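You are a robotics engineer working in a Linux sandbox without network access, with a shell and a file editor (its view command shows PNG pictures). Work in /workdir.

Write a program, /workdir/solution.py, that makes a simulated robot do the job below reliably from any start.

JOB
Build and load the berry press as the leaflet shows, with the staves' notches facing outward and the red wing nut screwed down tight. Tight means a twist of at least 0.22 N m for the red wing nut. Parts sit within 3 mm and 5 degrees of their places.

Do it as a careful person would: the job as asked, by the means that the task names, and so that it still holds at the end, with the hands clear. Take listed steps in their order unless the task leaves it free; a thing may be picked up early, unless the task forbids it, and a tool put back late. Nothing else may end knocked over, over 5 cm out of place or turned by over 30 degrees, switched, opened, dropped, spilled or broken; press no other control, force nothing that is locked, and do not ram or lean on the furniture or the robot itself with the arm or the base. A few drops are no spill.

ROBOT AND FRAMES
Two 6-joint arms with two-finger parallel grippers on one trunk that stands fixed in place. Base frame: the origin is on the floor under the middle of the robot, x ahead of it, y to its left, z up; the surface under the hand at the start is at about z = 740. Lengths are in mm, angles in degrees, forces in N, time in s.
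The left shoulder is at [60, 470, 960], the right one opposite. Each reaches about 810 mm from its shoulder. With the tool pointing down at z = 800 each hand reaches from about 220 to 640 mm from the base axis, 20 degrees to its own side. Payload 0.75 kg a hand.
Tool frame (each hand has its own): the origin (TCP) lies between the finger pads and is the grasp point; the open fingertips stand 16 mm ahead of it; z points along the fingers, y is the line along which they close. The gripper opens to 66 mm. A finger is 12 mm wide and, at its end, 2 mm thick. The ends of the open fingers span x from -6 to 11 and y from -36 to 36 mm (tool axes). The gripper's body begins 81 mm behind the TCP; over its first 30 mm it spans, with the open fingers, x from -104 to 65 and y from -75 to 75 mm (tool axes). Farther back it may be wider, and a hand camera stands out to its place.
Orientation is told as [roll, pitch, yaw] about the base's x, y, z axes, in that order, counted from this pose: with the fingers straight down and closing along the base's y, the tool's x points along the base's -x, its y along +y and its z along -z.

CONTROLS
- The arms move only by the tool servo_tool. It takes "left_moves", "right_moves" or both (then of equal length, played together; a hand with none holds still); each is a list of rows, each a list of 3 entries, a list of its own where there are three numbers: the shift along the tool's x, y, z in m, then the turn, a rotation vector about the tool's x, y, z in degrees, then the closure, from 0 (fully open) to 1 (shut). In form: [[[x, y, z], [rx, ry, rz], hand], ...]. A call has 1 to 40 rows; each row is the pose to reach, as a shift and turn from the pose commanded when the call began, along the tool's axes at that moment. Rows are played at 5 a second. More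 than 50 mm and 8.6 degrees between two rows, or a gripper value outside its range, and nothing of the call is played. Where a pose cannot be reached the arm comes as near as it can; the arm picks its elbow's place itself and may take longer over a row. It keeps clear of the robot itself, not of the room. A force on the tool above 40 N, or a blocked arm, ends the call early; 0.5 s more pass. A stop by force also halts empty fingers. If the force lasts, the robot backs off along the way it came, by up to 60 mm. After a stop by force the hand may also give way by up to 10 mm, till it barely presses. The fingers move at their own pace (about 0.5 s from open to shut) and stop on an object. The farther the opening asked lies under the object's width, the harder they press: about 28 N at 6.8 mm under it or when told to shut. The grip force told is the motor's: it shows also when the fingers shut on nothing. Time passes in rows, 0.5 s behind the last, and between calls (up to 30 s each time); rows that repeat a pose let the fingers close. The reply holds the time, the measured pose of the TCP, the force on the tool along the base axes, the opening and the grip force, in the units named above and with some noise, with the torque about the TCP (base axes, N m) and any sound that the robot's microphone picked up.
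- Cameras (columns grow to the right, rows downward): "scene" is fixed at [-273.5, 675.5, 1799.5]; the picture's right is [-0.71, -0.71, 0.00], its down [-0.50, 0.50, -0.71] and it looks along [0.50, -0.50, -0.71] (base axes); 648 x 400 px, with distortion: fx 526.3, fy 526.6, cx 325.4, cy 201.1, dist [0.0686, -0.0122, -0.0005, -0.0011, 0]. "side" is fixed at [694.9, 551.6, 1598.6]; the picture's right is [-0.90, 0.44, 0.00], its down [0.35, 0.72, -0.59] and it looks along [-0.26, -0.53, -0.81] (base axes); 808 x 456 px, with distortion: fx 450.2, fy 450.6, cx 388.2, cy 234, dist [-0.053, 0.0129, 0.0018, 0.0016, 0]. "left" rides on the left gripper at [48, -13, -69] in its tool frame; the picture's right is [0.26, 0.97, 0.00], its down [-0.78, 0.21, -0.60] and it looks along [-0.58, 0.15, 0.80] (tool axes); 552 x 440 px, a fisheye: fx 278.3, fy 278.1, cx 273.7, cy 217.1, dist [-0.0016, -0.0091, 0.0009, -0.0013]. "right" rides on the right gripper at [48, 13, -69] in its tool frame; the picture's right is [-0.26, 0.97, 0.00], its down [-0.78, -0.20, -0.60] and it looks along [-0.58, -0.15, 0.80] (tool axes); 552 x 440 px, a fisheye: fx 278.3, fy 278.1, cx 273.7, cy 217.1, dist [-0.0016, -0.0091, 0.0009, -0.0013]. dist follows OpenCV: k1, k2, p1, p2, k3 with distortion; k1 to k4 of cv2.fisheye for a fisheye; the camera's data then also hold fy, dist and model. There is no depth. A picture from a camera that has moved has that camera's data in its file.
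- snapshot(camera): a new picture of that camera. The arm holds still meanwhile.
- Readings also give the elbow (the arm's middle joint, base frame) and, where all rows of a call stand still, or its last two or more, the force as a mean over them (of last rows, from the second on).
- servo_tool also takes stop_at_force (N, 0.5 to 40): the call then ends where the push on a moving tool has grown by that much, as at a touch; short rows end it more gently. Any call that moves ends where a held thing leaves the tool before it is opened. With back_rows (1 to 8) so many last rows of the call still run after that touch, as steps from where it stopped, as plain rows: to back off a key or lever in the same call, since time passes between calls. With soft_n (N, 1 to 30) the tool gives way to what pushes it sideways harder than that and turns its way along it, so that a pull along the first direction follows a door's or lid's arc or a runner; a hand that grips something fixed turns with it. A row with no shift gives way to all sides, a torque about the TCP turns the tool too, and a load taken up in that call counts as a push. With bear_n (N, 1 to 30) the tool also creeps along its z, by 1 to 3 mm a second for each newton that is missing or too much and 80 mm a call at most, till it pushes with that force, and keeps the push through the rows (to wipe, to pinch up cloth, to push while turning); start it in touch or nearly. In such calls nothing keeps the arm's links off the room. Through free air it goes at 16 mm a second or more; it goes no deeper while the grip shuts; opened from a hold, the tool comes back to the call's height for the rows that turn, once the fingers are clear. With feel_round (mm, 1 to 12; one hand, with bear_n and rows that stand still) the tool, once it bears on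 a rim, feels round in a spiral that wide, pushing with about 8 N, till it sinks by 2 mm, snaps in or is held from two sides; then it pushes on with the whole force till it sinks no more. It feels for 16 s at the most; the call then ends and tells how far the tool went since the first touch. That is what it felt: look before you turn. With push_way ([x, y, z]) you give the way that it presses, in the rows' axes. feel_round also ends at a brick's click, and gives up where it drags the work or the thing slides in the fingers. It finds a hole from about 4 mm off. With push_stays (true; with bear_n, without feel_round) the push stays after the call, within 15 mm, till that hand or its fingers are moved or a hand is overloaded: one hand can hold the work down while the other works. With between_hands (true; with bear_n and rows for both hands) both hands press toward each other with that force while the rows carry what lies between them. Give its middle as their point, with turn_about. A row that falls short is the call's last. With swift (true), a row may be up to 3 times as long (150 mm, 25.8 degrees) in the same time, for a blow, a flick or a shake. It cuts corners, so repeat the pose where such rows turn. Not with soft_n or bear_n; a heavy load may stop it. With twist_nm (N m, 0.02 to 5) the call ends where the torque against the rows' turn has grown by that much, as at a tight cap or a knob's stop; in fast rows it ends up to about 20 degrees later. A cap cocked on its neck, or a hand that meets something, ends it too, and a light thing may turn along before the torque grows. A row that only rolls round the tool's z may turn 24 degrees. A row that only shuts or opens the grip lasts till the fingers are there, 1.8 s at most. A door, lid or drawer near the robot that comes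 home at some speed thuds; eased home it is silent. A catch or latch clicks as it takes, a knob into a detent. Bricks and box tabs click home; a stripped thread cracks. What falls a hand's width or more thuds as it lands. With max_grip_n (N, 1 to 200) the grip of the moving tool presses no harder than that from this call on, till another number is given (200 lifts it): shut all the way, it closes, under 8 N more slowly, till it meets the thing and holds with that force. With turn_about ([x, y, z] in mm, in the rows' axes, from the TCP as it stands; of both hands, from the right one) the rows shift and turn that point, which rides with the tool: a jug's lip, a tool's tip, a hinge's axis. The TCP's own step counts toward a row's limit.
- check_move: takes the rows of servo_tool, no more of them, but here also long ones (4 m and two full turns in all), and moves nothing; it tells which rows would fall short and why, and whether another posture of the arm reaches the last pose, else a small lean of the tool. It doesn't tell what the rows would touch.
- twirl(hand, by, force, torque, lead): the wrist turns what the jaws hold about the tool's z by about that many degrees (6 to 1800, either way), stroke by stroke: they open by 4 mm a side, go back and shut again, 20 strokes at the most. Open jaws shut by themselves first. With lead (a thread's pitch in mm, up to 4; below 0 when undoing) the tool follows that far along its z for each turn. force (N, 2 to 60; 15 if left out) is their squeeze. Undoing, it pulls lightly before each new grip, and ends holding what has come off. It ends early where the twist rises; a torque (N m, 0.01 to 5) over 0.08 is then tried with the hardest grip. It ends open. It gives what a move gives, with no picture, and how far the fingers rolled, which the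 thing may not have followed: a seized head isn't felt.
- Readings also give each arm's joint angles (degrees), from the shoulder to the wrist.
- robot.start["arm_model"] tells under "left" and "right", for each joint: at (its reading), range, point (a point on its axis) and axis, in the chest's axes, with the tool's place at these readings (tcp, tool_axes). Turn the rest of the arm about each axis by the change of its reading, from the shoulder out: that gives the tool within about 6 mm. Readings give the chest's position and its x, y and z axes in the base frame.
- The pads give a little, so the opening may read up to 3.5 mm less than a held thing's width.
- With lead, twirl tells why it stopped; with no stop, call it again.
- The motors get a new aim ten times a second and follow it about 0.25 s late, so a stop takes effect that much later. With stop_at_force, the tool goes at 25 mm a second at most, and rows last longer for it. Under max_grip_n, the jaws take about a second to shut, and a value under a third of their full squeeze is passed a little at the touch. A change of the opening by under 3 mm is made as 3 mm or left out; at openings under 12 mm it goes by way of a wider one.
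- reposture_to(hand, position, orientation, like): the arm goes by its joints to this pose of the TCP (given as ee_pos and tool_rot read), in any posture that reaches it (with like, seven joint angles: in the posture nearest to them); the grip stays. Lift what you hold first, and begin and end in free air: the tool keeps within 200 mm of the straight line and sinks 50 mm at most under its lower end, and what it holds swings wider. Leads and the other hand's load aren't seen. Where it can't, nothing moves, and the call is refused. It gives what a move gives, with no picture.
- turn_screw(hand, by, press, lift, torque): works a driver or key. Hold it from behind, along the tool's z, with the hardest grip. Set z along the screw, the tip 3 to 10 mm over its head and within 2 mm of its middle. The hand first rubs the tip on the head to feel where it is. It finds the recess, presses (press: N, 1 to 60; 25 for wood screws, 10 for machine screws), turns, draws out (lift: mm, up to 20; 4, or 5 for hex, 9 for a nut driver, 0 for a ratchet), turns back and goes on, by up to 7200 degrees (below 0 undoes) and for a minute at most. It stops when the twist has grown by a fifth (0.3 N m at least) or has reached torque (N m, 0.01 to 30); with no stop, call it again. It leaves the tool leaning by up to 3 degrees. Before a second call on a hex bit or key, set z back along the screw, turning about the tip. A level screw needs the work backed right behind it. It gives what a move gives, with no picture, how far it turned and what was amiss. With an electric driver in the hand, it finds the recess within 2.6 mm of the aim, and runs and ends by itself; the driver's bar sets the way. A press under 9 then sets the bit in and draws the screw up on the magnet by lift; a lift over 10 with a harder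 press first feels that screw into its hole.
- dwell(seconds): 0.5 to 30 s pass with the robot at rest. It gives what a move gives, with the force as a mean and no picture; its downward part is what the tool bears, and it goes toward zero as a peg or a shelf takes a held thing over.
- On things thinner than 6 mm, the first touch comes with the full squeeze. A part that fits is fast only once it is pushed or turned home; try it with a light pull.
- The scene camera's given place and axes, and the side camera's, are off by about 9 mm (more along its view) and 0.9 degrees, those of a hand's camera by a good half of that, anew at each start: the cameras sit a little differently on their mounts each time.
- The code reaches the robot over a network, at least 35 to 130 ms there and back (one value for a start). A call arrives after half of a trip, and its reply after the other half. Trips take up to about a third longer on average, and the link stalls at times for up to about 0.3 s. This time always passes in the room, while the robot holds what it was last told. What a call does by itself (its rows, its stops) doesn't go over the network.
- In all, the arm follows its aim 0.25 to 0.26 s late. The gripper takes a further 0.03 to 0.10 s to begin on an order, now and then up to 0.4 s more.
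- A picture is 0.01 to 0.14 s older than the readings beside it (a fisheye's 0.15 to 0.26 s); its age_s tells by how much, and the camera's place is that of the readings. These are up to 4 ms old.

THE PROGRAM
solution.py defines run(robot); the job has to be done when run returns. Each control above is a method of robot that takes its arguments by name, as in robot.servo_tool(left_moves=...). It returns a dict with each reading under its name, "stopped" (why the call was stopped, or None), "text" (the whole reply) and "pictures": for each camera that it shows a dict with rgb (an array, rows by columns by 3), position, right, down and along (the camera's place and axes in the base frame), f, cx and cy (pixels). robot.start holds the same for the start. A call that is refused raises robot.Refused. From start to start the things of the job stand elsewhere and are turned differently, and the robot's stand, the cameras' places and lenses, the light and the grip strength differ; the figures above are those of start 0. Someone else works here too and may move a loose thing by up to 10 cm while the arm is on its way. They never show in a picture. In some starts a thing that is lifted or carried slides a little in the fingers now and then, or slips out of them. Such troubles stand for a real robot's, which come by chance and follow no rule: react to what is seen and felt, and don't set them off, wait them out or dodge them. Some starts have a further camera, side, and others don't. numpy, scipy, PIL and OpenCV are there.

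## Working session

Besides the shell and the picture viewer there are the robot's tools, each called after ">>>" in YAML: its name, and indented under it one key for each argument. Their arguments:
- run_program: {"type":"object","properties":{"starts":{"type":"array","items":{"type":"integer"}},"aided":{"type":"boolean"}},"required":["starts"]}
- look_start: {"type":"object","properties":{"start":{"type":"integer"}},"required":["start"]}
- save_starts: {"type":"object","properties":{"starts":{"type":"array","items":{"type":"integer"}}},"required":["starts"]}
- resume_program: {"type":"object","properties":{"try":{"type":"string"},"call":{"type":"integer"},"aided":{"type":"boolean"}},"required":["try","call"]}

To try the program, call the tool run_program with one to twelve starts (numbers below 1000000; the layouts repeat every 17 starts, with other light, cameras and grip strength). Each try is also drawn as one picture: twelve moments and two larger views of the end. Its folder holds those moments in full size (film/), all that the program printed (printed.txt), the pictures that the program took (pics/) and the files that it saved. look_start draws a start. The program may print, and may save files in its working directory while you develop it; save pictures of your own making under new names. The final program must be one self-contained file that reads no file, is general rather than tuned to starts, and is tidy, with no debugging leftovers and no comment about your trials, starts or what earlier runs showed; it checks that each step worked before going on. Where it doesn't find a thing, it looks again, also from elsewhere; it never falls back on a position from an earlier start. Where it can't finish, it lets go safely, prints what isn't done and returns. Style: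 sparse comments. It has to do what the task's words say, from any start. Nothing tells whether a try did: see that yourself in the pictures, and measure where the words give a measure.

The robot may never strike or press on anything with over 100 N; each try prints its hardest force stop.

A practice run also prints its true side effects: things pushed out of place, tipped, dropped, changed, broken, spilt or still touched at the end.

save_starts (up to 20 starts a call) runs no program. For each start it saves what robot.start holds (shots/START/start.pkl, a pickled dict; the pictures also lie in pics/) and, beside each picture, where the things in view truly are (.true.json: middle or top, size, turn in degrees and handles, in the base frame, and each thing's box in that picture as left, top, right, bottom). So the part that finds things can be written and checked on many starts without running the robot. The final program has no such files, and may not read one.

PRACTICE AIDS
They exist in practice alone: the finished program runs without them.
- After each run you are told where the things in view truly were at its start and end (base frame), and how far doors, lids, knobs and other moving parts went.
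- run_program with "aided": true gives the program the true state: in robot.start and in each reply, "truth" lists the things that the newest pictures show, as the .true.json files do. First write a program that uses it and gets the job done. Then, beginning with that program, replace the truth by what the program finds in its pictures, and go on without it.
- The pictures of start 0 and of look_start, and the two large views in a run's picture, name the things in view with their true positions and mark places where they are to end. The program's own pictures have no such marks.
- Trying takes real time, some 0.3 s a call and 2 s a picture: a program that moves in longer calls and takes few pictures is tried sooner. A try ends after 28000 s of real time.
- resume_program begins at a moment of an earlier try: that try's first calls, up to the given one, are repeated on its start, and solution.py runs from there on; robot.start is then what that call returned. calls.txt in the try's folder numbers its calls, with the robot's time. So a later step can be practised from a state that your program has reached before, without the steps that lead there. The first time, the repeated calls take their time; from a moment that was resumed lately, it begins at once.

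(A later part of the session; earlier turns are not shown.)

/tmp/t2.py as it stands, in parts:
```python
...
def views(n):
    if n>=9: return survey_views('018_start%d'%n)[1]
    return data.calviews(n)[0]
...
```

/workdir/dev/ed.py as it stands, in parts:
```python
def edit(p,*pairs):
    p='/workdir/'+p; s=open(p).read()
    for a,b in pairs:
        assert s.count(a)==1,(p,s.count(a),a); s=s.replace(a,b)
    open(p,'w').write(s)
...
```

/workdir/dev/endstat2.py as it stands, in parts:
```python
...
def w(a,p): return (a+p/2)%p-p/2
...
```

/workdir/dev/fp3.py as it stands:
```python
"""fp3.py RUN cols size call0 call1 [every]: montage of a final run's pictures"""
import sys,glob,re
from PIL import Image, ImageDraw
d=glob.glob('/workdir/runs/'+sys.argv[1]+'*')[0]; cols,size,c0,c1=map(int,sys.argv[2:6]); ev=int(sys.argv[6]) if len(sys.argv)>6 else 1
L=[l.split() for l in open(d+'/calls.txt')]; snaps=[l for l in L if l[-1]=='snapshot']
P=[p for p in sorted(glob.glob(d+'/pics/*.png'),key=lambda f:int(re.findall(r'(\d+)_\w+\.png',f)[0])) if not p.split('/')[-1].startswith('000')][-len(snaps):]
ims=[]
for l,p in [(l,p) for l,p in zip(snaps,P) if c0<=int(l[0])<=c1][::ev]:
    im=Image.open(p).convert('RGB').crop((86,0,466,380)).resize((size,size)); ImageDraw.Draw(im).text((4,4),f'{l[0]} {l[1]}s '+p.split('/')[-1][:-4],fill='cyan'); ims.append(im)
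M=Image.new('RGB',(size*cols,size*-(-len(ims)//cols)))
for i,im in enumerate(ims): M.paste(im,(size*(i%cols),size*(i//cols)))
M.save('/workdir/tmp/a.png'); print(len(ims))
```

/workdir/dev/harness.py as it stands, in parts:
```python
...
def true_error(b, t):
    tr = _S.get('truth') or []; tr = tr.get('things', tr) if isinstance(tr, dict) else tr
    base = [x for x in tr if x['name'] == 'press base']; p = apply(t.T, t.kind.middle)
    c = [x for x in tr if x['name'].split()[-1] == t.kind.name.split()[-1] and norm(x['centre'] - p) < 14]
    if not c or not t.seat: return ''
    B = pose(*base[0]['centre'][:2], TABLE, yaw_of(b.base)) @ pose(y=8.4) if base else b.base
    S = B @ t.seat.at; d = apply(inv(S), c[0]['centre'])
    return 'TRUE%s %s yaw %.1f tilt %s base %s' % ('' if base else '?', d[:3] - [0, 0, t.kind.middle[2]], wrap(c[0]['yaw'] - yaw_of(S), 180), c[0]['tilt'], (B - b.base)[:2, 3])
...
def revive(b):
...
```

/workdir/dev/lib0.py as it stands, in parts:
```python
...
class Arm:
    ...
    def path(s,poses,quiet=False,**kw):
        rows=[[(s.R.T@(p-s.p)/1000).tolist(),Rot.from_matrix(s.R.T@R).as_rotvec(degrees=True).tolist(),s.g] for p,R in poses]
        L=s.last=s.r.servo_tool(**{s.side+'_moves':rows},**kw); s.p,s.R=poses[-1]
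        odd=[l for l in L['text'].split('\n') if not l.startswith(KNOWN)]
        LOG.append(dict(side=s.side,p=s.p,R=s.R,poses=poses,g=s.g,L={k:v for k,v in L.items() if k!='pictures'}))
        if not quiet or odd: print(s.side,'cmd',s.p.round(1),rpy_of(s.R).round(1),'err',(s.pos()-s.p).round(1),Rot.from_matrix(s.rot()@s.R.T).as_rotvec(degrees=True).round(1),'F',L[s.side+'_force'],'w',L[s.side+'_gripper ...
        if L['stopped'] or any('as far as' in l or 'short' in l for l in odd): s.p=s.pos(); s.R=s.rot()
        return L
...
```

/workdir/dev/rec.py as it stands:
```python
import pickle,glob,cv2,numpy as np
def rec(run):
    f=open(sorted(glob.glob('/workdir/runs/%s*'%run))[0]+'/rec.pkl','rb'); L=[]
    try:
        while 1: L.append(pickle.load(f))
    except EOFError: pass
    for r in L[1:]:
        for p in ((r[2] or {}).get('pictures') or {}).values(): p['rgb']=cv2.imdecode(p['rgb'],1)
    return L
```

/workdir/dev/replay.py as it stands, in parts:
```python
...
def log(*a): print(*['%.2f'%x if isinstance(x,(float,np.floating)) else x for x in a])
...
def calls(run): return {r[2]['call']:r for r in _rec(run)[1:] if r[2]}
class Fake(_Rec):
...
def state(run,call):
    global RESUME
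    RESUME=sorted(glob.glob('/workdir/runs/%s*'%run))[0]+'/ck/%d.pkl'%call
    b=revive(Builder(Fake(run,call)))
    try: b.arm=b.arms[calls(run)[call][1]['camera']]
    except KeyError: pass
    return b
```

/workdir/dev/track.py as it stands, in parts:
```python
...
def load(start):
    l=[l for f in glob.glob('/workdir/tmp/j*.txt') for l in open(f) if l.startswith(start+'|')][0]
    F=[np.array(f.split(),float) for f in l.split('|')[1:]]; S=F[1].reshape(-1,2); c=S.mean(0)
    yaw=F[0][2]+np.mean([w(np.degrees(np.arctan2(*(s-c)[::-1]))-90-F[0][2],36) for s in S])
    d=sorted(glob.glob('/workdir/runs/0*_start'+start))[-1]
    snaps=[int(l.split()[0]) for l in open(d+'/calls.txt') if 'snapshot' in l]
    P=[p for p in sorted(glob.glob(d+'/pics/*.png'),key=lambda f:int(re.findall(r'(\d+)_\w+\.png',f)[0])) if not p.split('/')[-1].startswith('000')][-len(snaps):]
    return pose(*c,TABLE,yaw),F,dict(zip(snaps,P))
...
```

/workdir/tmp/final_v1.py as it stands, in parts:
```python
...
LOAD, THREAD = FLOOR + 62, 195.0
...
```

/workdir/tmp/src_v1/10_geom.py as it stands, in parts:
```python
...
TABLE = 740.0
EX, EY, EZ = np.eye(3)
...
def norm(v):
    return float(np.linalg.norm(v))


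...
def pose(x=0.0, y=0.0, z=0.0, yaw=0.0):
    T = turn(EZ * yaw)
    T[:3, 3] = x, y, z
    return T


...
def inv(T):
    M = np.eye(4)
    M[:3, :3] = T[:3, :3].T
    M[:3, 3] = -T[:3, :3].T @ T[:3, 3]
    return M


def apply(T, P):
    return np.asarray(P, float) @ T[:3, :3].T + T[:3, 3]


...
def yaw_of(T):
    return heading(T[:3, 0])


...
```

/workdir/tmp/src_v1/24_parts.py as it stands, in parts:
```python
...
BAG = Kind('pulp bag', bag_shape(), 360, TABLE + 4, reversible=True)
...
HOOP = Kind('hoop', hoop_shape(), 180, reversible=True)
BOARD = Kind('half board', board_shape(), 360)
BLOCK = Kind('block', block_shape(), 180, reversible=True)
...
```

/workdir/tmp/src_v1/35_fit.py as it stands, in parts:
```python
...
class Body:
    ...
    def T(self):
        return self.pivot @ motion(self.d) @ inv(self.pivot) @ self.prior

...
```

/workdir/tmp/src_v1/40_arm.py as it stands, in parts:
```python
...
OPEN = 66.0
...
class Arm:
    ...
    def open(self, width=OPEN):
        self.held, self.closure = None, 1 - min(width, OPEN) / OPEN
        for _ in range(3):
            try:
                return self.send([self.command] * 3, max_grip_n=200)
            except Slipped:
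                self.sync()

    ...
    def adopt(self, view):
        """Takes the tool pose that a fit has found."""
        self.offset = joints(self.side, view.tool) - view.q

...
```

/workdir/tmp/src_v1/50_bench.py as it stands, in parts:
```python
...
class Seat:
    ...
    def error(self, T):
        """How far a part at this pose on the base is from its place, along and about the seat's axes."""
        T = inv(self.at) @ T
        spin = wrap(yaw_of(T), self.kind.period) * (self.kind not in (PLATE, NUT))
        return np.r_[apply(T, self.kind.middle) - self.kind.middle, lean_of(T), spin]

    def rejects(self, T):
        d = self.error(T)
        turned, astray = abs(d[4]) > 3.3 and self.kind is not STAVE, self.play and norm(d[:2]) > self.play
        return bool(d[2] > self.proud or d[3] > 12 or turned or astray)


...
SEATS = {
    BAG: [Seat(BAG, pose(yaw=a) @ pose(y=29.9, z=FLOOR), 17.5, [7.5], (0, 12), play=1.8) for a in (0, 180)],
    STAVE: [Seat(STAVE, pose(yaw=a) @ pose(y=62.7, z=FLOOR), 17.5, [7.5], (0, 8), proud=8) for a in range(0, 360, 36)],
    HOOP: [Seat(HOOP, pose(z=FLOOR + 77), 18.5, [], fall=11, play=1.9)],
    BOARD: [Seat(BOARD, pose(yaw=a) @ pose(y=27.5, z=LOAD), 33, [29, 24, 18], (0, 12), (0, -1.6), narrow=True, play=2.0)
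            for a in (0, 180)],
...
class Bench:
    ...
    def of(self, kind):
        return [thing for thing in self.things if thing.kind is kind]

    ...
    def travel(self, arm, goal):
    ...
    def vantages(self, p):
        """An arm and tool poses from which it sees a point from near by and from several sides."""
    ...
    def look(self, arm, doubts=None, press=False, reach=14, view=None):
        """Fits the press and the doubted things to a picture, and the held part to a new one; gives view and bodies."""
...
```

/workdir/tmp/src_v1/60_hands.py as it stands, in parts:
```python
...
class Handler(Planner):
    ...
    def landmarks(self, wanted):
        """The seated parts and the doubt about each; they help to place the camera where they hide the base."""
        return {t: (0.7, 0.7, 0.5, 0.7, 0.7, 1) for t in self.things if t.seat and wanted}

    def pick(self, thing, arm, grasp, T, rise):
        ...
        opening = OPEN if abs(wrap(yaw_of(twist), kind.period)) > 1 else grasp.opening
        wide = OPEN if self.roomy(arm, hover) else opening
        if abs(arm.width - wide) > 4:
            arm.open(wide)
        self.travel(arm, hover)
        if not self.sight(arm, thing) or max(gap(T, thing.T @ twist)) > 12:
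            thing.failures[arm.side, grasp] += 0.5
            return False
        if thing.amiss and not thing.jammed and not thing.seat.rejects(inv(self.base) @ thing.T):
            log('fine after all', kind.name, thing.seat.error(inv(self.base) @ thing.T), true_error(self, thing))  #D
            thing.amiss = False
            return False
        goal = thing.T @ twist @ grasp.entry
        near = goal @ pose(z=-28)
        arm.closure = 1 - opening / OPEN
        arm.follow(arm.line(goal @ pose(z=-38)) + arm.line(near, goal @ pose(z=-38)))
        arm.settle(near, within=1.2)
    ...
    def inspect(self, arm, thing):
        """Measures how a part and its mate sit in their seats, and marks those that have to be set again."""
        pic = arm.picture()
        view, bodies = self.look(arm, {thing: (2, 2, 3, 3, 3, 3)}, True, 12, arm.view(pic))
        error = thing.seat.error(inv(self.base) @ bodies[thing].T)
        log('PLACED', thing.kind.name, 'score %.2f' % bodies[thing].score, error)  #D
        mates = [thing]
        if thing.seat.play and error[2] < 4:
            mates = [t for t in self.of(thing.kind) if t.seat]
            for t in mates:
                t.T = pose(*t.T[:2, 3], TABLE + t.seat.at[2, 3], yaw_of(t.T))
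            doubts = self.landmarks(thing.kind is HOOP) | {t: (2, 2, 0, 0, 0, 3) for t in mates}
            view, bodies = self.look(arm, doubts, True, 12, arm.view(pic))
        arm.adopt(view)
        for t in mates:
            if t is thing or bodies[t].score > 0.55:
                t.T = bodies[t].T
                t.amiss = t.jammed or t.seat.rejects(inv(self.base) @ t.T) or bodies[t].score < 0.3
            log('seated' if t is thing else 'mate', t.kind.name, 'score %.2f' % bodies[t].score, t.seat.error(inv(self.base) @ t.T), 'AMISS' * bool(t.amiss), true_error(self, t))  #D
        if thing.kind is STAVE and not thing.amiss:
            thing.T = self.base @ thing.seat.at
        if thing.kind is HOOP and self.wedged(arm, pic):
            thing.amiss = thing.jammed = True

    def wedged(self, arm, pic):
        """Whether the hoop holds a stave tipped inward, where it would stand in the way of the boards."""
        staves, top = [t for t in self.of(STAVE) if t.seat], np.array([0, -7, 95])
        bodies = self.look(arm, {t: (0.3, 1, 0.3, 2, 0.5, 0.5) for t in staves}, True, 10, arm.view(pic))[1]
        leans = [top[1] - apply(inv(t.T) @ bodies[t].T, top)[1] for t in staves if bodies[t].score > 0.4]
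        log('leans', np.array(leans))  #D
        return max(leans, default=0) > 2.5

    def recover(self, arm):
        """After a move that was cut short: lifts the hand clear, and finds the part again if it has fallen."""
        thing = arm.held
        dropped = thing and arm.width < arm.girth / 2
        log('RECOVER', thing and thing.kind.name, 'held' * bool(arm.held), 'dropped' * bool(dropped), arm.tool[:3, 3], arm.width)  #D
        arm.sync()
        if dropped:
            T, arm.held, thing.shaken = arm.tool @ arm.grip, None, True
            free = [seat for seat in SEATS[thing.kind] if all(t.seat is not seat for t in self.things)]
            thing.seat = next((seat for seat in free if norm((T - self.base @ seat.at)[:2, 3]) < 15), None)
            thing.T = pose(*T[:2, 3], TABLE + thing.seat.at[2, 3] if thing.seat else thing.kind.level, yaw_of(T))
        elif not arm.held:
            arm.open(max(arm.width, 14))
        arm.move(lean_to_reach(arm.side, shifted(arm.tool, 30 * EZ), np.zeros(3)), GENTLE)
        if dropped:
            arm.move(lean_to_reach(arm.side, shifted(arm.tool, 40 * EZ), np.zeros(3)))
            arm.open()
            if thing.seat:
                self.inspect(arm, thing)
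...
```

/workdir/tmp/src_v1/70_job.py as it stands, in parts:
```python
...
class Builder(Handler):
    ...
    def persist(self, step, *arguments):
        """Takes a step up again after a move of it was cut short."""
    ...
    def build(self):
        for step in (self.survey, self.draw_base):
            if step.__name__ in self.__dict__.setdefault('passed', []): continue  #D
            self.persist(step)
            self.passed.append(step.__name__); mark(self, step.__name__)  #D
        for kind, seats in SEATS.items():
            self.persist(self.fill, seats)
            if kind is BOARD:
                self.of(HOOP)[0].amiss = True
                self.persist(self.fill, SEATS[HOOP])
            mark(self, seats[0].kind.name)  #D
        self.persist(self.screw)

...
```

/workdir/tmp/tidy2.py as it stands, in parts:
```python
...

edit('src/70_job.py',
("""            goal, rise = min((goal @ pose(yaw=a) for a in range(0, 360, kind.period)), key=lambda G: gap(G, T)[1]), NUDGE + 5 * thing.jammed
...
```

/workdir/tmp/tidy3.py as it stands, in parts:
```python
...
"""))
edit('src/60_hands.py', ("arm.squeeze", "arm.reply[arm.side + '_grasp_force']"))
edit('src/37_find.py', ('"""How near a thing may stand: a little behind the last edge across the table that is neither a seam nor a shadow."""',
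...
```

```bash
cd /workdir/dev; python3 - <<'E'
from ed import *
edit('src/60_hands.py',
("        if thing.amiss and not thing.jammed and not thing.seat.rejects(inv(self.base) @ thing.T):",
 "        if thing.amiss and not thing.seat.play and not thing.seat.rejects(inv(self.base) @ thing.T):"),
("""            thing.amiss = thing.jammed = True

""","""            thing.amiss = thing.jammed = True
        if thing.seat.play and error[2] < 4 and not thing.jammed:
            self.gauge(thing.kind)

    def gauge(self, kind):
        \"\"\"Measures the seated parts of a kind from several sides, and marks those that have to be set again.\"\"\"
        errors = {t: [] for t in self.of(kind) if t.seat and t.seat.error(inv(self.base) @ t.T)[2] < 4}
        doubts = self.landmarks(True) | {t: (2, 2, 0, 0, 0, 3) for t in errors}
        arm, goals = self.vantages(apply(self.base, (SEATS[kind][0].at[2, 3] + 2 * kind.middle[2]) * EZ))
        for goal in goals:
            self.travel(arm, goal)
            if arm.width < OPEN - 4:
                arm.open()
            view = self.look(arm, doubts, True, 20)[0]
            arm.adopt(view)
            view, bodies = self.look(arm, doubts, True, 8, arm.view(view.pic))
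            for t in errors:
                log('view', kind.name, SEATS[kind].index(t.seat), '%.2f %.2f %.0f' % (view.score, bodies[t].score, bodies[t].count), t.seat.error(inv(self.base) @ bodies[t].T)[[0, 1, 4]])  #D
                if view.score > 0.4 and bodies[t].score > 0.35:
                    errors[t].append(t.seat.error(inv(self.base) @ bodies[t].T))
        for t, seen in errors.items():
            if len(seen) > 1:
                x, y, _, _, spin = np.mean(seen, 0)
                t.T = self.base @ t.seat.at @ pose(x, y, 0, spin)
                t.amiss = t.jammed or t.seat.rejects(inv(self.base) @ t.T)
            log('gauged', kind.name, SEATS[kind].index(t.seat), len(seen), t.seat.error(inv(self.base) @ t.T)[[0, 1, 4]], 'AMISS' * bool(t.amiss), true_error(self, t))  #D

"""))
edit('src/70_job.py',("                self.of(HOOP)[0].amiss = True\n","                self.persist(self.gauge, HOOP)\n"))
E
cd ..; python3 build.py; python3 - <<'E'
import sys; sys.path.insert(0,'dev')
from replay import *
for k in (BAG,HOOP,BOARD,BLOCK): print(k.name,k.middle,SEATS[k][0].at[2,3]+2*k.middle[2]+TABLE)
import re
for run in ('037_start202','037_start205','037_start209','037_start210'):
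    d=glob.glob('/workdir/runs/'+run)[0]
    for l in open(d+'/log.txt'):
        m=re.match(r'\[(\d+) \d+\] seated (pulp bag|hoop|half board|block)',l)
        if m:
            b=state(run,int(m[1])); kind={'pulp bag':BAG,'hoop':HOOP,'half board':BOARD,'block':BLOCK}[m[2]]
            p=apply(b.base,(SEATS[kind][0].at[2,3]+2*kind.middle[2])*EZ); arm,goals=b.vantages(p); print(m[2][-5:],arm.side[0],[int(g[2,3]) for g in goals],end=' ')
    print()
E
```

```text
2683 lines
pulp bag [ 0.   0.2 31. ] 852.0
hoop [0. 0. 8.] 883.0
half board [ 0.   0.1 20. ] 892.0
block [ 0.  0. 18.] 901.7
p bag l [962, 962, 962, 962, 962] p bag l [962, 962, 962, 962, 962] hoop l [993, 993, 993, 993, 993] hoop l [993, 993, 993, 993, 993] board l [1002, 1002, 1002, 1002, 1002] board l [1002, 1002, 1002, 1002, 1002] block l [1011, 1011, 1011, 1011, 1011] block l [1011, 1011, 1011, 1011, 1011] block l [1011, 1011, 1011, 1011, 1011] 
p bag l [962, 962, 962, 962, 962] p bag l [962, 962, 962, 962, 962] hoop l [993, 993, 993, 993, 993] hoop l [993, 993, 993, 993, 993] board l [1002, 1002, 1002, 1002, 1002] board l [1002, 1002, 1002, 1002, 1002] block l [1011, 1011, 1011, 1011, 1011] block l [1011, 1011, 1011, 1011, 1011] 
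p bag l [962, 962, 962, 962, 962] p bag l [962, 962, 962, 962, 962] hoop l [993, 993, 993, 993, 993] hoop l [993, 993, 993, 993, 993] board l [1002, 1002, 1002, 1002, 1002] board l [1002, 1002, 1002, 1002, 1002] block l [1011, 1011, 1011, 1011, 1011] block l [1011, 1011, 1011, 1011, 1011] block l [1011, 1011, 1011, 1011, 1011] 
p bag l [962, 962, 962, 962, 962] p bag l [962, 962, 962, 962, 962] hoop l [993, 993, 993, 993, 993] hoop l [993, 993, 993, 993, 993] board l [1002, 1002, 1002, 1002, 1002] board l [1002, 1002, 1002, 1002, 1002] block l [1011, 1011, 1011, 1011, 1011] block l [1011, 1011, 1011, 1011, 1011] 
```

```bash
cd /workdir/dev; python3 - <<'E'
from ed import *
edit('src/60_hands.py',("self.vantages(apply(self.base, (SEATS[kind][0].at[2, 3] + 2 * kind.middle[2]) * EZ))","self.vantages(apply(self.base, LOAD * EZ))"))
E
cd ..; python3 build.py
```

```text
2683 lines
```

>>> run_program:
  starts: [219,226,227,214,217,222,223,228]
  aided: true

```text
start 219: the program ran to its end; ended at 1612 s after 971 calls; force stops 0; side effects: none; picture: runs/040_start219/film.png
truly, at the start (base frame, mm): press base middle [403.0, 82.0, 848.0], turned -97.0 degrees; oak stave middle [558.0, 468.0, 795.0], turned -100.0 degrees; oak stave middle [551.0, 424.0, 795.0], turned -100.0 degrees; oak stave middle [543.0, 381.0, 795.0], turned -100.0 degrees; oak stave middle [536.0, 338.0, 795.0], turned -100.0 degrees; oak stave middle [529.0, 294.0, 795.0], turned -100.0 degrees; oak stave middle [617.0, 458.0, 795.0], turned -100.0 degrees; oak stave middle [610.0, 414.0, 795.0], turned -100.0 degrees; oak stave middle [603.0, 371.0, 795.0], turned -100.0 degrees; oak stave middle [595.0, 328.0, 795.0], turned -100.0 degrees; oak stave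 middle [588.0, 284.0, 795.0], turned -100.0 degrees; green hoop middle [348.0, 427.0, 748.0], turned -87.0 degrees; pulp bag middle [399.0, -123.0, 775.0], turned -93.0 degrees; half board middle [286.0, -281.0, 760.0], turned -82.0 degrees; press block middle [652.0, -106.0, 758.0], turned -173.0 degrees; pulp bag middle [329.0, -120.0, 775.0], turned 87.0 degrees
truly, at the end (base frame, mm): press base middle [381.0, 102.0, 848.0], turned -97.0 degrees; oak stave middle [402.0, 39.0, 837.0], turned 11.0 degrees; oak stave middle [452.0, 93.0, 837.0], turned 83.0 degrees; oak stave middle [444.0, 132.0, 837.0], turned 120.0 degrees; oak stave middle [363.0, 43.0, 837.0], turned -24.0 degrees; oak stave middle [436.0, 58.0, 837.0], turned 48.0 degrees; oak stave middle [376.0, 162.0, 837.0], turned -168.0 degrees; oak stave middle [326.0, 108.0, 837.0], turned -96.0 degrees; oak stave middle [335.0, 69.0, 837.0], turned -60.0 degrees; oak stave middle [416.0, 158.0, 837.0], turned 156.0 degrees; oak stave middle [343.0, 143.0, 837.0], turned -132.0 degrees; green hoop middle [389.0, 102.0, 875.0], turned -97.0 degrees; pulp bag middle [420.0, 97.0, 821.0], turned -99.0 degrees; half board middle [416.0, 98.0, 872.0], turned -96.0 degrees; press block middle [392.0, 124.0, 884.0], turned -96.0 degrees; pulp bag middle [359.0, 102.0, 821.0], turned 84.0 degrees
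The press is built and screwed down.

start 226: the program ran to its end; ended at 1719 s after 994 calls; force stops 0; side effects: none; picture: runs/040_start226/film.png
truly, at the start (base frame, mm): press base middle [369.0, 162.0, 848.0], turned -94.0 degrees; oak stave middle [454.0, 512.0, 795.0], turned -86.0 degrees; oak stave middle [457.0, 468.0, 795.0], turned -86.0 degrees; oak stave middle [460.0, 424.0, 795.0], turned -86.0 degrees; oak stave middle [463.0, 380.0, 795.0], turned -86.0 degrees; oak stave middle [467.0, 336.0, 795.0], turned -86.0 degrees; oak stave middle [514.0, 516.0, 795.0], turned -86.0 degrees; oak stave middle [517.0, 472.0, 795.0], turned -86.0 degrees; oak stave middle [520.0, 429.0, 795.0], turned -86.0 degrees; oak stave middle [523.0, 385.0, 795.0], turned -86.0 degrees; oak stave middle [527.0, 341.0, 795.0], turned -86.0 degrees; green hoop middle [336.0, 388.0, 748.0], turned 88.0 degrees; pulp bag middle [349.0, -34.0, 775.0], turned -85.0 degrees; half board middle [244.0, -195.0, 760.0], turned -78.0 degrees; press block middle [508.0, -83.0, 758.0], turned 112.0 degrees; pulp bag middle [279.0, -39.0, 775.0], turned 95.0 degrees
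truly, at the end (base frame, mm): press base middle [369.0, 162.0, 848.0], turned -94.0 degrees; oak stave middle [440.0, 156.0, 837.0], turned 86.0 degrees; oak stave middle [362.0, 223.0, 837.0], turned -166.0 degrees; oak stave middle [314.0, 165.0, 837.0], turned -94.0 degrees; oak stave middle [353.0, 103.0, 837.0], turned -22.0 degrees; oak stave middle [425.0, 121.0, 837.0], turned 50.0 degrees; oak stave middle [431.0, 194.0, 837.0], turned 122.0 degrees; oak stave middle [401.0, 219.0, 837.0], turned 158.0 degrees; oak stave middle [328.0, 202.0, 837.0], turned -130.0 degrees; oak stave middle [324.0, 128.0, 837.0], turned -58.0 degrees; oak stave middle [392.0, 100.0, 837.0], turned 14.0 degrees; green hoop middle [377.0, 162.0, 875.0], turned 86.0 degrees; pulp bag middle [406.0, 159.0, 821.0], turned -94.0 degrees; half board middle [351.0, 163.0, 872.0], turned 86.0 degrees; press block middle [378.0, 185.0, 884.0], turned -94.0 degrees; pulp bag middle [347.0, 163.0, 821.0], turned 85.0 degrees
The press is built and screwed down.

start 227: the program ran to its end; ended at 1681 s after 972 calls; force stops 0; side effects: none; picture: runs/040_start227/film.png
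truly, at the start (base frame, mm): press base middle [411.0, 52.0, 848.0], turned -108.0 degrees; oak stave middle [501.0, 445.0, 795.0], turned -94.0 degrees; oak stave middle [498.0, 401.0, 795.0], turned -94.0 degrees; oak stave middle [496.0, 358.0, 795.0], turned -94.0 degrees; oak stave middle [493.0, 314.0, 795.0], turned -94.0 degrees; oak stave middle [490.0, 270.0, 795.0], turned -94.0 degrees; oak stave middle [561.0, 442.0, 795.0], turned -94.0 degrees; oak stave middle [558.0, 398.0, 795.0], turned -94.0 degrees; oak stave middle [555.0, 354.0, 795.0], turned -94.0 degrees; oak stave middle [553.0, 310.0, 795.0], turned -94.0 degrees; oak stave middle [550.0, 266.0, 795.0], turned -94.0 degrees; green hoop middle [351.0, 320.0, 748.0], turned -107.0 degrees; pulp bag middle [337.0, -167.0, 775.0], turned -87.0 degrees; half board middle [494.0, -262.0, 760.0], turned -176.0 degrees; press block middle [496.0, -126.0, 758.0], turned -130.0 degrees; pulp bag middle [267.0, -171.0, 775.0], turned 93.0 degrees
truly, at the end (base frame, mm): press base middle [361.0, 99.0, 848.0], turned -107.0 degrees; oak stave middle [430.0, 79.0, 837.0], turned 73.0 degrees; oak stave middle [367.0, 160.0, 837.0], turned -179.0 degrees; oak stave middle [310.0, 76.0, 837.0], turned -71.0 degrees; oak stave middle [371.0, 34.0, 837.0], turned 1.0 degrees; oak stave middle [407.0, 47.0, 837.0], turned 37.0 degrees; oak stave middle [428.0, 118.0, 837.0], turned 110.0 degrees; oak stave middle [405.0, 148.0, 837.0], turned 145.0 degrees; oak stave middle [309.0, 114.0, 837.0], turned -106.0 degrees; oak stave middle [334.0, 45.0, 837.0], turned -34.0 degrees; oak stave middle [331.0, 147.0, 837.0], turned -143.0 degrees; green hoop middle [369.0, 97.0, 875.0], turned -106.0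 degrees; pulp bag middle [341.0, 105.0, 821.0], turned 74.0 degrees; half board middle [396.0, 89.0, 872.0], turned -106.0 degrees; press block middle [363.0, 74.0, 884.0], turned -106.0 degrees; pulp bag middle [397.0, 90.0, 821.0], turned -107.0 degrees
The press is built and screwed down.

start 214: the program ran to its end; ended at 1750 s after 1061 calls; force stops 1, the hardest at 40 N; side effects: none; picture: runs/040_start214/film.png
truly, at the start (base frame, mm): press base middle [415.0, -19.0, 848.0], turned -96.0 degrees; oak stave middle [541.0, 371.0, 795.0], turned -110.0 degrees; oak stave middle [526.0, 329.0, 795.0], turned -110.0 degrees; oak stave middle [511.0, 288.0, 795.0], turned -110.0 degrees; oak stave middle [497.0, 247.0, 795.0], turned -110.0 degrees; oak stave middle [482.0, 205.0, 795.0], turned -110.0 degrees; oak stave middle [598.0, 351.0, 795.0], turned -110.0 degrees; oak stave middle [583.0, 309.0, 795.0], turned -110.0 degrees; oak stave middle [568.0, 268.0, 795.0], turned -110.0 degrees; oak stave middle [553.0, 226.0, 795.0], turned -110.0 degrees; oak stave middle [538.0, 185.0, 795.0], turned -110.0 degrees; green hoop middle [361.0, 201.0, 748.0], turned -89.0 degrees; pulp bag middle [404.0, -219.0, 775.0], turned -92.0 degrees; half board middle [505.0, -501.0, 760.0], turned 159.0 degrees; press block middle [628.0, -226.0, 758.0], turned -2.0 degrees; pulp bag middle [334.0, -216.0, 775.0], turned 88.0 degrees
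truly, at the end (base frame, mm): press base middle [353.0, 77.0, 848.0], turned -95.0 degrees; oak stave middle [375.0, 16.0, 838.0], turned 12.0 degrees; oak stave middle [425.0, 70.0, 837.0], turned 85.0 degrees; oak stave middle [415.0, 109.0, 837.0], turned 121.0 degrees; oak stave middle [337.0, 18.0, 837.0], turned -23.0 degrees; oak stave middle [409.0, 35.0, 837.0], turned 49.0 degrees; oak stave middle [348.0, 137.0, 837.0], turned -168.0 degrees; oak stave middle [299.0, 82.0, 837.0], turned -96.0 degrees; oak stave middle [307.0, 44.0, 837.0], turned -60.0 degrees; oak stave middle [387.0, 134.0, 837.0], turned 157.0 degrees; oak stave middle [314.0, 118.0, 837.0], turned -131.0 degrees; green hoop middle [362.0, 75.0, 875.0], turned -95.0 degrees; pulp bag middle [333.0, 78.0, 821.0], turned 85.0 degrees; half board middle [334.0, 79.0, 872.0], turned 84.0 degrees; press block middle [360.0, 53.0, 884.0], turned 84.0 degrees; pulp bag middle [392.0, 73.0, 821.0], turned -94.0 degrees
The press is built and screwed down.

start 217: the program ran to its end; ended at 2080 s after 1237 calls; force stops 0; side effects: none; picture: runs/040_start217/film.png
truly, at the start (base frame, mm): press base middle [554.0, 104.0, 848.0], turned -7.0 degrees; oak stave middle [488.0, 451.0, 795.0], turned -81.0 degrees; oak stave middle [495.0, 408.0, 795.0], turned -81.0 degrees; oak stave middle [502.0, 364.0, 795.0], turned -81.0 degrees; oak stave middle [509.0, 321.0, 795.0], turned -81.0 degrees; oak stave middle [516.0, 277.0, 795.0], turned -81.0 degrees; oak stave middle [547.0, 461.0, 795.0], turned -81.0 degrees; oak stave middle [554.0, 417.0, 795.0], turned -81.0 degrees; oak stave middle [561.0, 374.0, 795.0], turned -81.0 degrees; oak stave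 middle [568.0, 330.0, 795.0], turned -81.0 degrees; oak stave middle [575.0, 287.0, 795.0], turned -81.0 degrees; green hoop middle [345.0, 379.0, 748.0], turned -100.0 degrees; pulp bag middle [419.0, -144.0, 775.0], turned -109.0 degrees; half board middle [413.0, -291.0, 760.0], turned -10.0 degrees; press block middle [362.0, 94.0, 758.0], turned -40.0 degrees; pulp bag middle [353.0, -121.0, 775.0], turned 71.0 degrees
truly, at the end (base frame, mm): press base middle [428.0, 147.0, 848.0], turned -1.0 degrees; oak stave middle [489.0, 174.0, 837.0], turned 108.0 degrees; oak stave middle [429.0, 219.0, 837.0], turned 178.0 degrees; oak stave middle [369.0, 176.0, 837.0], turned -109.0 degrees; oak stave middle [391.0, 105.0, 837.0], turned -37.0 degrees; oak stave middle [464.0, 104.0, 837.0], turned 35.0 degrees; oak stave middle [488.0, 136.0, 837.0], turned 70.0 degrees; oak stave middle [466.0, 206.0, 837.0], turned 143.0 degrees; oak stave middle [392.0, 208.0, 837.0], turned -144.0 degrees; oak stave middle [369.0, 137.0, 837.0], turned -73.0 degrees; oak stave middle [428.0, 93.0, 837.0], turned -1.0 degrees; green hoop middle [428.0, 157.0, 875.0], turned 0.0 degrees; pulp bag middle [429.0, 185.0, 821.0], turned 0.0 degrees; half board middle [428.0, 127.0, 872.0], turned 179.0 degrees; press block middle [454.0, 155.0, 884.0], turned -2.0 degrees; pulp bag middle [426.0, 125.0, 821.0], turned 180.0 degrees
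The press is built and screwed down.

start 222: the program ran to its end; ended at 1899 s after 1103 calls; force stops 0; side effects: none; picture: runs/040_start222/film.png
truly, at the start (base frame, mm): press base middle [545.0, 54.0, 848.0], turned -100.0 degrees; oak stave middle [613.0, 442.0, 795.0], turned -110.0 degrees; oak stave middle [598.0, 400.0, 795.0], turned -110.0 degrees; oak stave middle [583.0, 359.0, 795.0], turned -110.0 degrees; oak stave middle [569.0, 317.0, 795.0], turned -110.0 degrees; oak stave middle [554.0, 276.0, 795.0], turned -110.0 degrees; oak stave middle [669.0, 421.0, 795.0], turned -110.0 degrees; oak stave middle [655.0, 380.0, 795.0], turned -110.0 degrees; oak stave middle [640.0, 339.0, 795.0], turned -110.0 degrees; oak stave middle [625.0, 297.0, 795.0], turned -110.0 degrees; oak stave middle [610.0, 256.0, 795.0], turned -110.0 degrees; green hoop middle [414.0, 346.0, 748.0], turned 104.0 degrees; pulp bag middle [446.0, -154.0, 775.0], turned -82.0 degrees; half board middle [366.0, -307.0, 760.0], turned -89.0 degrees; press block middle [603.0, -326.0, 758.0], turned 108.0 degrees; pulp bag middle [377.0, -164.0, 775.0], turned 98.0 degrees
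truly, at the end (base frame, mm): press base middle [400.0, 134.0, 848.0], turned -99.0 degrees; oak stave middle [364.0, 177.0, 837.0], turned -135.0 degrees; oak stave middle [345.0, 143.0, 837.0], turned -99.0 degrees; oak stave middle [437.0, 188.0, 837.0], turned 154.0 degrees; oak stave middle [398.0, 195.0, 837.0], turned -172.0 degrees; oak stave middle [352.0, 104.0, 837.0], turned -63.0 degrees; oak stave middle [380.0, 77.0, 837.0], turned -27.0 degrees; oak stave middle [464.0, 161.0, 837.0], turned 117.0 degrees; oak stave middle [418.0, 70.0, 837.0], turned 10.0 degrees; oak stave middle [470.0, 122.0, 837.0], turned 81.0 degrees; oak stave middle [453.0, 88.0, 837.0], turned 44.0 degrees; green hoop middle [408.0, 133.0, 875.0], turned 81.0 degrees; pulp bag middle [379.0, 136.0, 821.0], turned 81.0 degrees; half board middle [436.0, 128.0, 872.0], turned -99.0 degrees; press block middle [412.0, 156.0, 884.0], turned -99.0 degrees; pulp bag middle [436.0, 127.0, 821.0], turned -99.0 degrees
The press is built and screwed down.

start 223: the program ran to its end; ended at 2054 s after 1274 calls; force stops 0; side effects: none; picture: runs/040_start223/film.png
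truly, at the start (base frame, mm): press base middle [453.0, 164.0, 848.0], turned -84.0 degrees; oak stave middle [494.0, 549.0, 795.0], turned -91.0 degrees; oak stave middle [493.0, 505.0, 795.0], turned -91.0 degrees; oak stave middle [492.0, 461.0, 795.0], turned -91.0 degrees; oak stave middle [491.0, 417.0, 795.0], turned -91.0 degrees; oak stave middle [490.0, 373.0, 795.0], turned -91.0 degrees; oak stave middle [554.0, 548.0, 795.0], turned -91.0 degrees; oak stave middle [553.0, 504.0, 795.0], turned -91.0 degrees; oak stave middle [552.0, 460.0, 795.0], turned -91.0 degrees; oak stave middle [551.0, 416.0, 795.0], turned -91.0 degrees; oak stave middle [550.0, 372.0, 795.0], turned -91.0 degrees; green hoop middle [336.0, 445.0, 748.0], turned -89.0 degrees; pulp bag middle [336.0, -64.0, 775.0], turned -104.0 degrees; half board middle [371.0, -217.0, 760.0], turned -83.0 degrees; press block middle [484.0, 3.0, 758.0], turned 132.0 degrees; pulp bag middle [268.0, -47.0, 775.0], turned 76.0 degrees
truly, at the end (base frame, mm): press base middle [439.0, 174.0, 848.0], turned -83.0 degrees; oak stave middle [474.0, 118.0, 837.0], turned 25.0 degrees; oak stave middle [493.0, 218.0, 837.0], turned 133.0 degrees; oak stave middle [420.0, 232.0, 837.0], turned -156.0 degrees; oak stave middle [402.0, 132.0, 837.0], turned -47.0 degrees; oak stave middle [503.0, 145.0, 837.0], turned 61.0 degrees; oak stave middle [509.0, 183.0, 837.0], turned 97.0 degrees; oak stave middle [459.0, 237.0, 837.0], turned 170.0 degrees; oak stave middle [392.0, 205.0, 837.0], turned -119.0 degrees; oak stave middle [384.0, 167.0, 837.0], turned -83.0 degrees; oak stave middle [435.0, 114.0, 837.0], turned -11.0 degrees; green hoop middle [447.0, 176.0, 875.0], turned -82.0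 degrees; pulp bag middle [478.0, 179.0, 821.0], turned -83.0 degrees; half board middle [476.0, 179.0, 872.0], turned -83.0 degrees; press block middle [444.0, 198.0, 884.0], turned -83.0 degrees; pulp bag middle [417.0, 172.0, 821.0], turned 96.0 degrees
Not done: seating the block

start 228: the program ran to its end; ended at 1485 s after 865 calls; force stops 0; side effects: none; picture: runs/040_start228/film.png
truly, at the start (base frame, mm): press base middle [329.0, -51.0, 848.0], turned -78.0 degrees; oak stave middle [448.0, 342.0, 795.0], turned -92.0 degrees; oak stave middle [446.0, 298.0, 795.0], turned -92.0 degrees; oak stave middle [445.0, 254.0, 795.0], turned -92.0 degrees; oak stave middle [443.0, 210.0, 795.0], turned -92.0 degrees; oak stave middle [441.0, 166.0, 795.0], turned -92.0 degrees; oak stave middle [508.0, 339.0, 795.0], turned -92.0 degrees; oak stave middle [506.0, 295.0, 795.0], turned -92.0 degrees; oak stave middle [505.0, 251.0, 795.0], turned -92.0 degrees; oak stave middle [503.0, 207.0, 795.0], turned -92.0 degrees; oak stave middle [501.0, 163.0, 795.0], turned -92.0 degrees; green hoop middle [252.0, 192.0, 748.0], turned -77.0 degrees; pulp bag middle [294.0, -299.0, 775.0], turned -107.0 degrees; half board middle [421.0, -509.0, 760.0], turned -7.0 degrees; press block middle [531.0, -9.0, 758.0], turned 172.0 degrees; pulp bag middle [227.0, -279.0, 775.0], turned 73.0 degrees
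truly, at the end (base frame, mm): press base middle [292.0, 38.0, 848.0], turned -79.0 degrees; oak stave middle [343.0, 85.0, 837.0], turned 137.0 degrees; oak stave middle [269.0, 95.0, 837.0], turned -151.0 degrees; oak stave middle [239.0, 27.0, 837.0], turned -79.0 degrees; oak stave middle [292.0, -23.0, 837.0], turned -7.0 degrees; oak stave middle [330.0, -16.0, 837.0], turned 29.0 degrees; oak stave middle [362.0, 51.0, 837.0], turned 101.0 degrees; oak stave middle [308.0, 102.0, 837.0], turned 173.0 degrees; oak stave middle [243.0, 66.0, 837.0], turned -115.0 degrees; oak stave middle [257.0, -7.0, 837.0], turned -43.0 degrees; oak stave middle [357.0, 12.0, 837.0], turned 65.0 degrees; green hoop middle [300.0, 40.0, 875.0], turned -80.0 degrees; pulp bag middle [271.0, 34.0, 821.0], turned 101.0 degrees; half board middle [328.0, 45.0, 872.0], turned -79.0 degrees; press block middle [297.0, 63.0, 884.0], turned 100.0 degrees; pulp bag middle [329.0, 44.0, 821.0], turned -79.0 degrees
The press is built and screwed down.
```

```bash
cd /workdir/dev; cat > gz.py <<'E'
"""gz.py RUN: measured (single view / each view / mean) against truth, per kind -> tmp/gz_RUN.pkl"""
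from replay import *
import re
from endstat2 import w
KN={'pulp bag':BAG,'hoop':HOOP,'half board':BOARD,'block':BLOCK}
def things(t): return t.get('things',t) if isinstance(t,dict) else t
def axis(t):
    b=[x for x in t if x['name']=='press base']; S=np.array([x['centre'][:2] for x in t if x['name']=='oak stave' and abs(x['centre'][2]-837.5)<1])
    if not b or len(S)<10: return None
    c=S.mean(0); return b[0]['centre'],c,b[0]['yaw']+np.mean([w(np.degrees(np.arctan2(*(s-c)[::-1]))-90-b[0]['yaw'],36) for s in S])
rows=[]
for d in sorted(glob.glob('/workdir/runs/%s*'%sys.argv[1])):
    run=os.path.basename(d); R={c:things(r[2]['truth']) for c,r in calls(run).items() if r[2].get('truth')}; calls.cache_clear()
    ax=next(a for t in list(R.values())[::-1] for a in [axis(t)] if a); views={}
    for l in open(d+'/log.txt'):
        m=re.match(r'\[(\d+) \d+\] view (.*?) (\d) (\S+) (\S+) (\d+) \[(.*?)\]',l)
        if m: views.setdefault(int(m[3]),[]).append((int(m[1]),float(m[4]),float(m[5]),*map(float,m[7].split())))
        m=re.match(r'\[(\d+) \d+\] gauged (.*?) (\d) (\d) \[(.*?)\]',l)
        if not m: continue
        c,kind,i=int(m[1]),KN[m[2]],int(m[3]); V=np.array(views.pop(i,[])); b=pickle.load(open(d+'/ck/%d.pkl'%c,'rb')) if 0 else None
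        RES=d+'/ck/%d.pkl'%c; import replay; replay.RESUME=RES; b=revive(Builder(Fake(run,c)))
        B=pose(*ax[1],TABLE,yaw_of(b.base)+w(ax[2]-yaw_of(b.base),36)); S=B@SEATS[kind][i].at; tr=None
        for cc in V[:,0][::-1]:
            for x in R.get(int(cc),[]):
                e=apply(inv(S),x['centre'])-kind.middle*[0,0,1]
                if x['name'].split()[-1]==kind.name.split()[-1] and norm(e)<8: tr=np.r_[e[:2],w(x['yaw']-yaw_of(S),180)]
        rows.append(dict(run=run,call=c,kind=m[2],seat=i,views=V,mean=np.array(m[5].split(),float),truth=tr,R=S[:2,:2]))
pickle.dump(rows,open('/workdir/tmp/gz_%s.pkl'%sys.argv[1],'wb'))
rms=lambda a:np.sqrt((np.array(a)**2).mean(0)).round(2)
np.set_printoptions(precision=2)
for k in KN:
    r=[x for x in rows if x['kind']==k and x['truth'] is not None]; r5=[x for x in r if len(x['views'])==5]
    E=np.array([x['mean']-x['truth'] for x in r]); print(k,len(r),'mean-of-views bias',E.mean(0),'rms',rms(E),'max',np.linalg.norm(E[:,:2],axis=1).max().round(1),'world',np.mean([x['R']@e[:2] for x,e in zip(r,E)],0))
    for sub in ([0],[1],[2],[3],[4],[0,4],[0,2,4],[1,3]): print('   ',sub,rms([x['views'][sub,3:].mean(0)-x['truth'] for x in r5]),end='')
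    print('\n    scores',np.percentile(np.vstack([x['views'][:,1:3] for x in r]),[0,10,50],axis=0).T.ravel())
E
python3 gz.py 040; cd ..; ./lg 040_start223 'gauged block|seated block|move .* True' | tail -32 | cut -c1-125
```

```text
pulp bag 37 mean-of-views bias [-0.05  0.77  0.39] rms [0.42 0.86 0.62] max 1.6 world [ 0.43 -0.12]
    [0] [0.53 0.7  0.63]    [1] [0.54 0.92 1.47]    [2] [0.63 1.01 0.82]    [3] [0.5  0.99 0.91]    [4] [0.74 0.91 1.24]    [0, 4] [0.51 0.75 0.76]    [0, 2, 4] [0.48 0.82 0.58]    [1, 3] [0.47 0.92 1.09]
    scores [0.65 0.68 0.72 0.64 0.7  0.82]
hoop 16 mean-of-views bias [-0.04 -0.33  0.02] rms [0.34 0.48 0.34] max 1.0 world [-0.35 -0.04]
    [0] [0.72 0.47 0.36]    [1] [0.74 0.42 0.57]    [2] [0.55 0.77 0.69]    [3] [0.6  0.84 0.94]    [4] [0.76 0.54 0.4 ]    [0, 4] [0.36 0.38 0.25]    [0, 2, 4] [0.35 0.41 0.3 ]    [1, 3] [0.44 0.6  0.61]
    scores [0.57 0.58 0.61 0.37 0.46 0.49]
half board 17 mean-of-views bias [ 0.07 -0.19  0.09] rms [0.28 0.45 0.23] max 1.2 world [-0.3   0.07]
    [0] [0.6  0.75 1.1 ]    [1] [0.46 0.51 0.8 ]    [2] [0.41 0.54 0.41]    [3] [0.3  0.49 0.38]    [4] [0.45 0.41 0.56]    [0, 4] [0.36 0.5  0.58]    [0, 2, 4] [0.32 0.47 0.41]    [1, 3] [0.31 0.48 0.37]
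    scores [0.55 0.59 0.61 0.3  0.57 0.66]
block 16 mean-of-views bias [ 0.37 -0.05  0.26] rms [0.54 0.41 0.64] max 1.2 world [0.21 0.19]
    [0] [0.41 0.75 0.76]    [1] [0.64 0.46 1.15]    [2] [0.67 0.57 1.49]    [3] [0.86 0.51 1.08]    [4] [0.79 0.76 0.75]    [0, 4] [0.45 0.57 0.65]    [0, 2, 4] [0.42 0.54 0.72]    [1, 3] [0.7  0.36 1.  ]
    scores [0.55 0.57 0.59 0.46 0.53 0.59]
[350 588] move left 61 lean 0 [459.1 180.9 867] [458.7 179.8 867] True
[402 670] move left 45 lean 12 [270.5 80 740] [486 183.4 852] True
[498 823] move left 34 lean 12 [290.5 80 740] [431.5 176.1 852] True
[606 1005] move left 0 lean 0 [265 80 740] [461.9 156 865.7] True
[663 1077] seated block score 0.63 [3.1 3.5 0 0 3.2] AMISS 
[673 1096] gauged block 0 5 [3.5 3.5 3.3] AMISS 
[673 1096] move left 0 lean 0 [465.9 152.9 865.7] [461.9 156 865.7] True
[704 1135] seated block score 0.25 [0.9 2.2 0 0 -0.8] AMISS 
[714 1154] gauged block 0 4 [3.8 3 -1.9] AMISS 
[714 1154] move left 0 lean 0 [465.4 152.6 865.7] [461.9 156 865.7] True
[782 1232] seated block score 0.69 [-0.7 2.8 0 0 -1.1] AMISS 
[793 1256] gauged block 0 5 [-0.8 2.6 -2] AMISS 
[793 1256] move left 0 lean 0 [464.4 157.1 865.7] [461.9 156 865.7] True
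[821 1291] seated block score 0.49 [-0.9 3.3 0 0 -2.4] AMISS 
[831 1310] gauged block 0 5 [-1.6 4.1 -2.4] AMISS 
[831 1310] move left 0 lean 0 [465.8 158.1 865.7] [461.9 156 865.7] True
[860 1347] seated block score 0.62 [4.5 4.4 0 0 3.7] AMISS 
[870 1366] gauged block 0 5 [5 4.5 4.3] AMISS 
[923 1486] move left 0 lean 0 [245 60 740] [455.6 203.5 865.7] True
[934 1504] move left 0 lean 0 [246.5 57.6 740] [455.6 203.5 865.7] True
[945 1519] move left 0 lean 0 [246.6 56.7 740] [455.6 203.5 865.7] True
[953 1528] move left 1 lean 12 [246.8 56.5 740] [455.6 203.5 865.7] True
[979 1563] seated block score 0.69 [4 0.2 0 0 3.3] AMISS TRUE [5.2 0.5 0.3] yaw 1.4 tilt 0 base [-11.4 -4.6]
[989 1582] gauged block 0 5 [4.8 4.3 4.5] AMISS 
[989 1582] gauged block 1 5 [5.3 0.3 2.7] AMISS TRUE [5.2 0.5 0.3] yaw 1.4 tilt 0 base [-11.4 -4.6]
[989 1582] move left 1 lean 12 [454.6 208.7 865.7] [455.6 203.5 865.7] True
[1010 1612] seated block score 0.63 [-1.8 -0.3 0 0 -0.3] AMISS TRUE [-0.7 1.3 0.3] yaw -0.6 tilt 0 base [-11.4 -4.6]
[1020 1631] gauged block 0 5 [4.5 4.1 4] AMISS 
[1020 1631] gauged block 1 5 [-0.9 0.4 -0.4] TRUE [-0.7 1.3 0.3] yaw -0.6 tilt 0 base [-11.4 -4.6]
[1037 1667] move left 0 lean 0 [306.1 80 740] [458.7 179.8 901.7] True
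[1088 1749] move left 0 lean 0 [254.4 80 740] [458.7 179.8 935] True
[1093 1762] move left 0 lean 0 [324.8 76.2 740] [458.7 179.8 935] True
```

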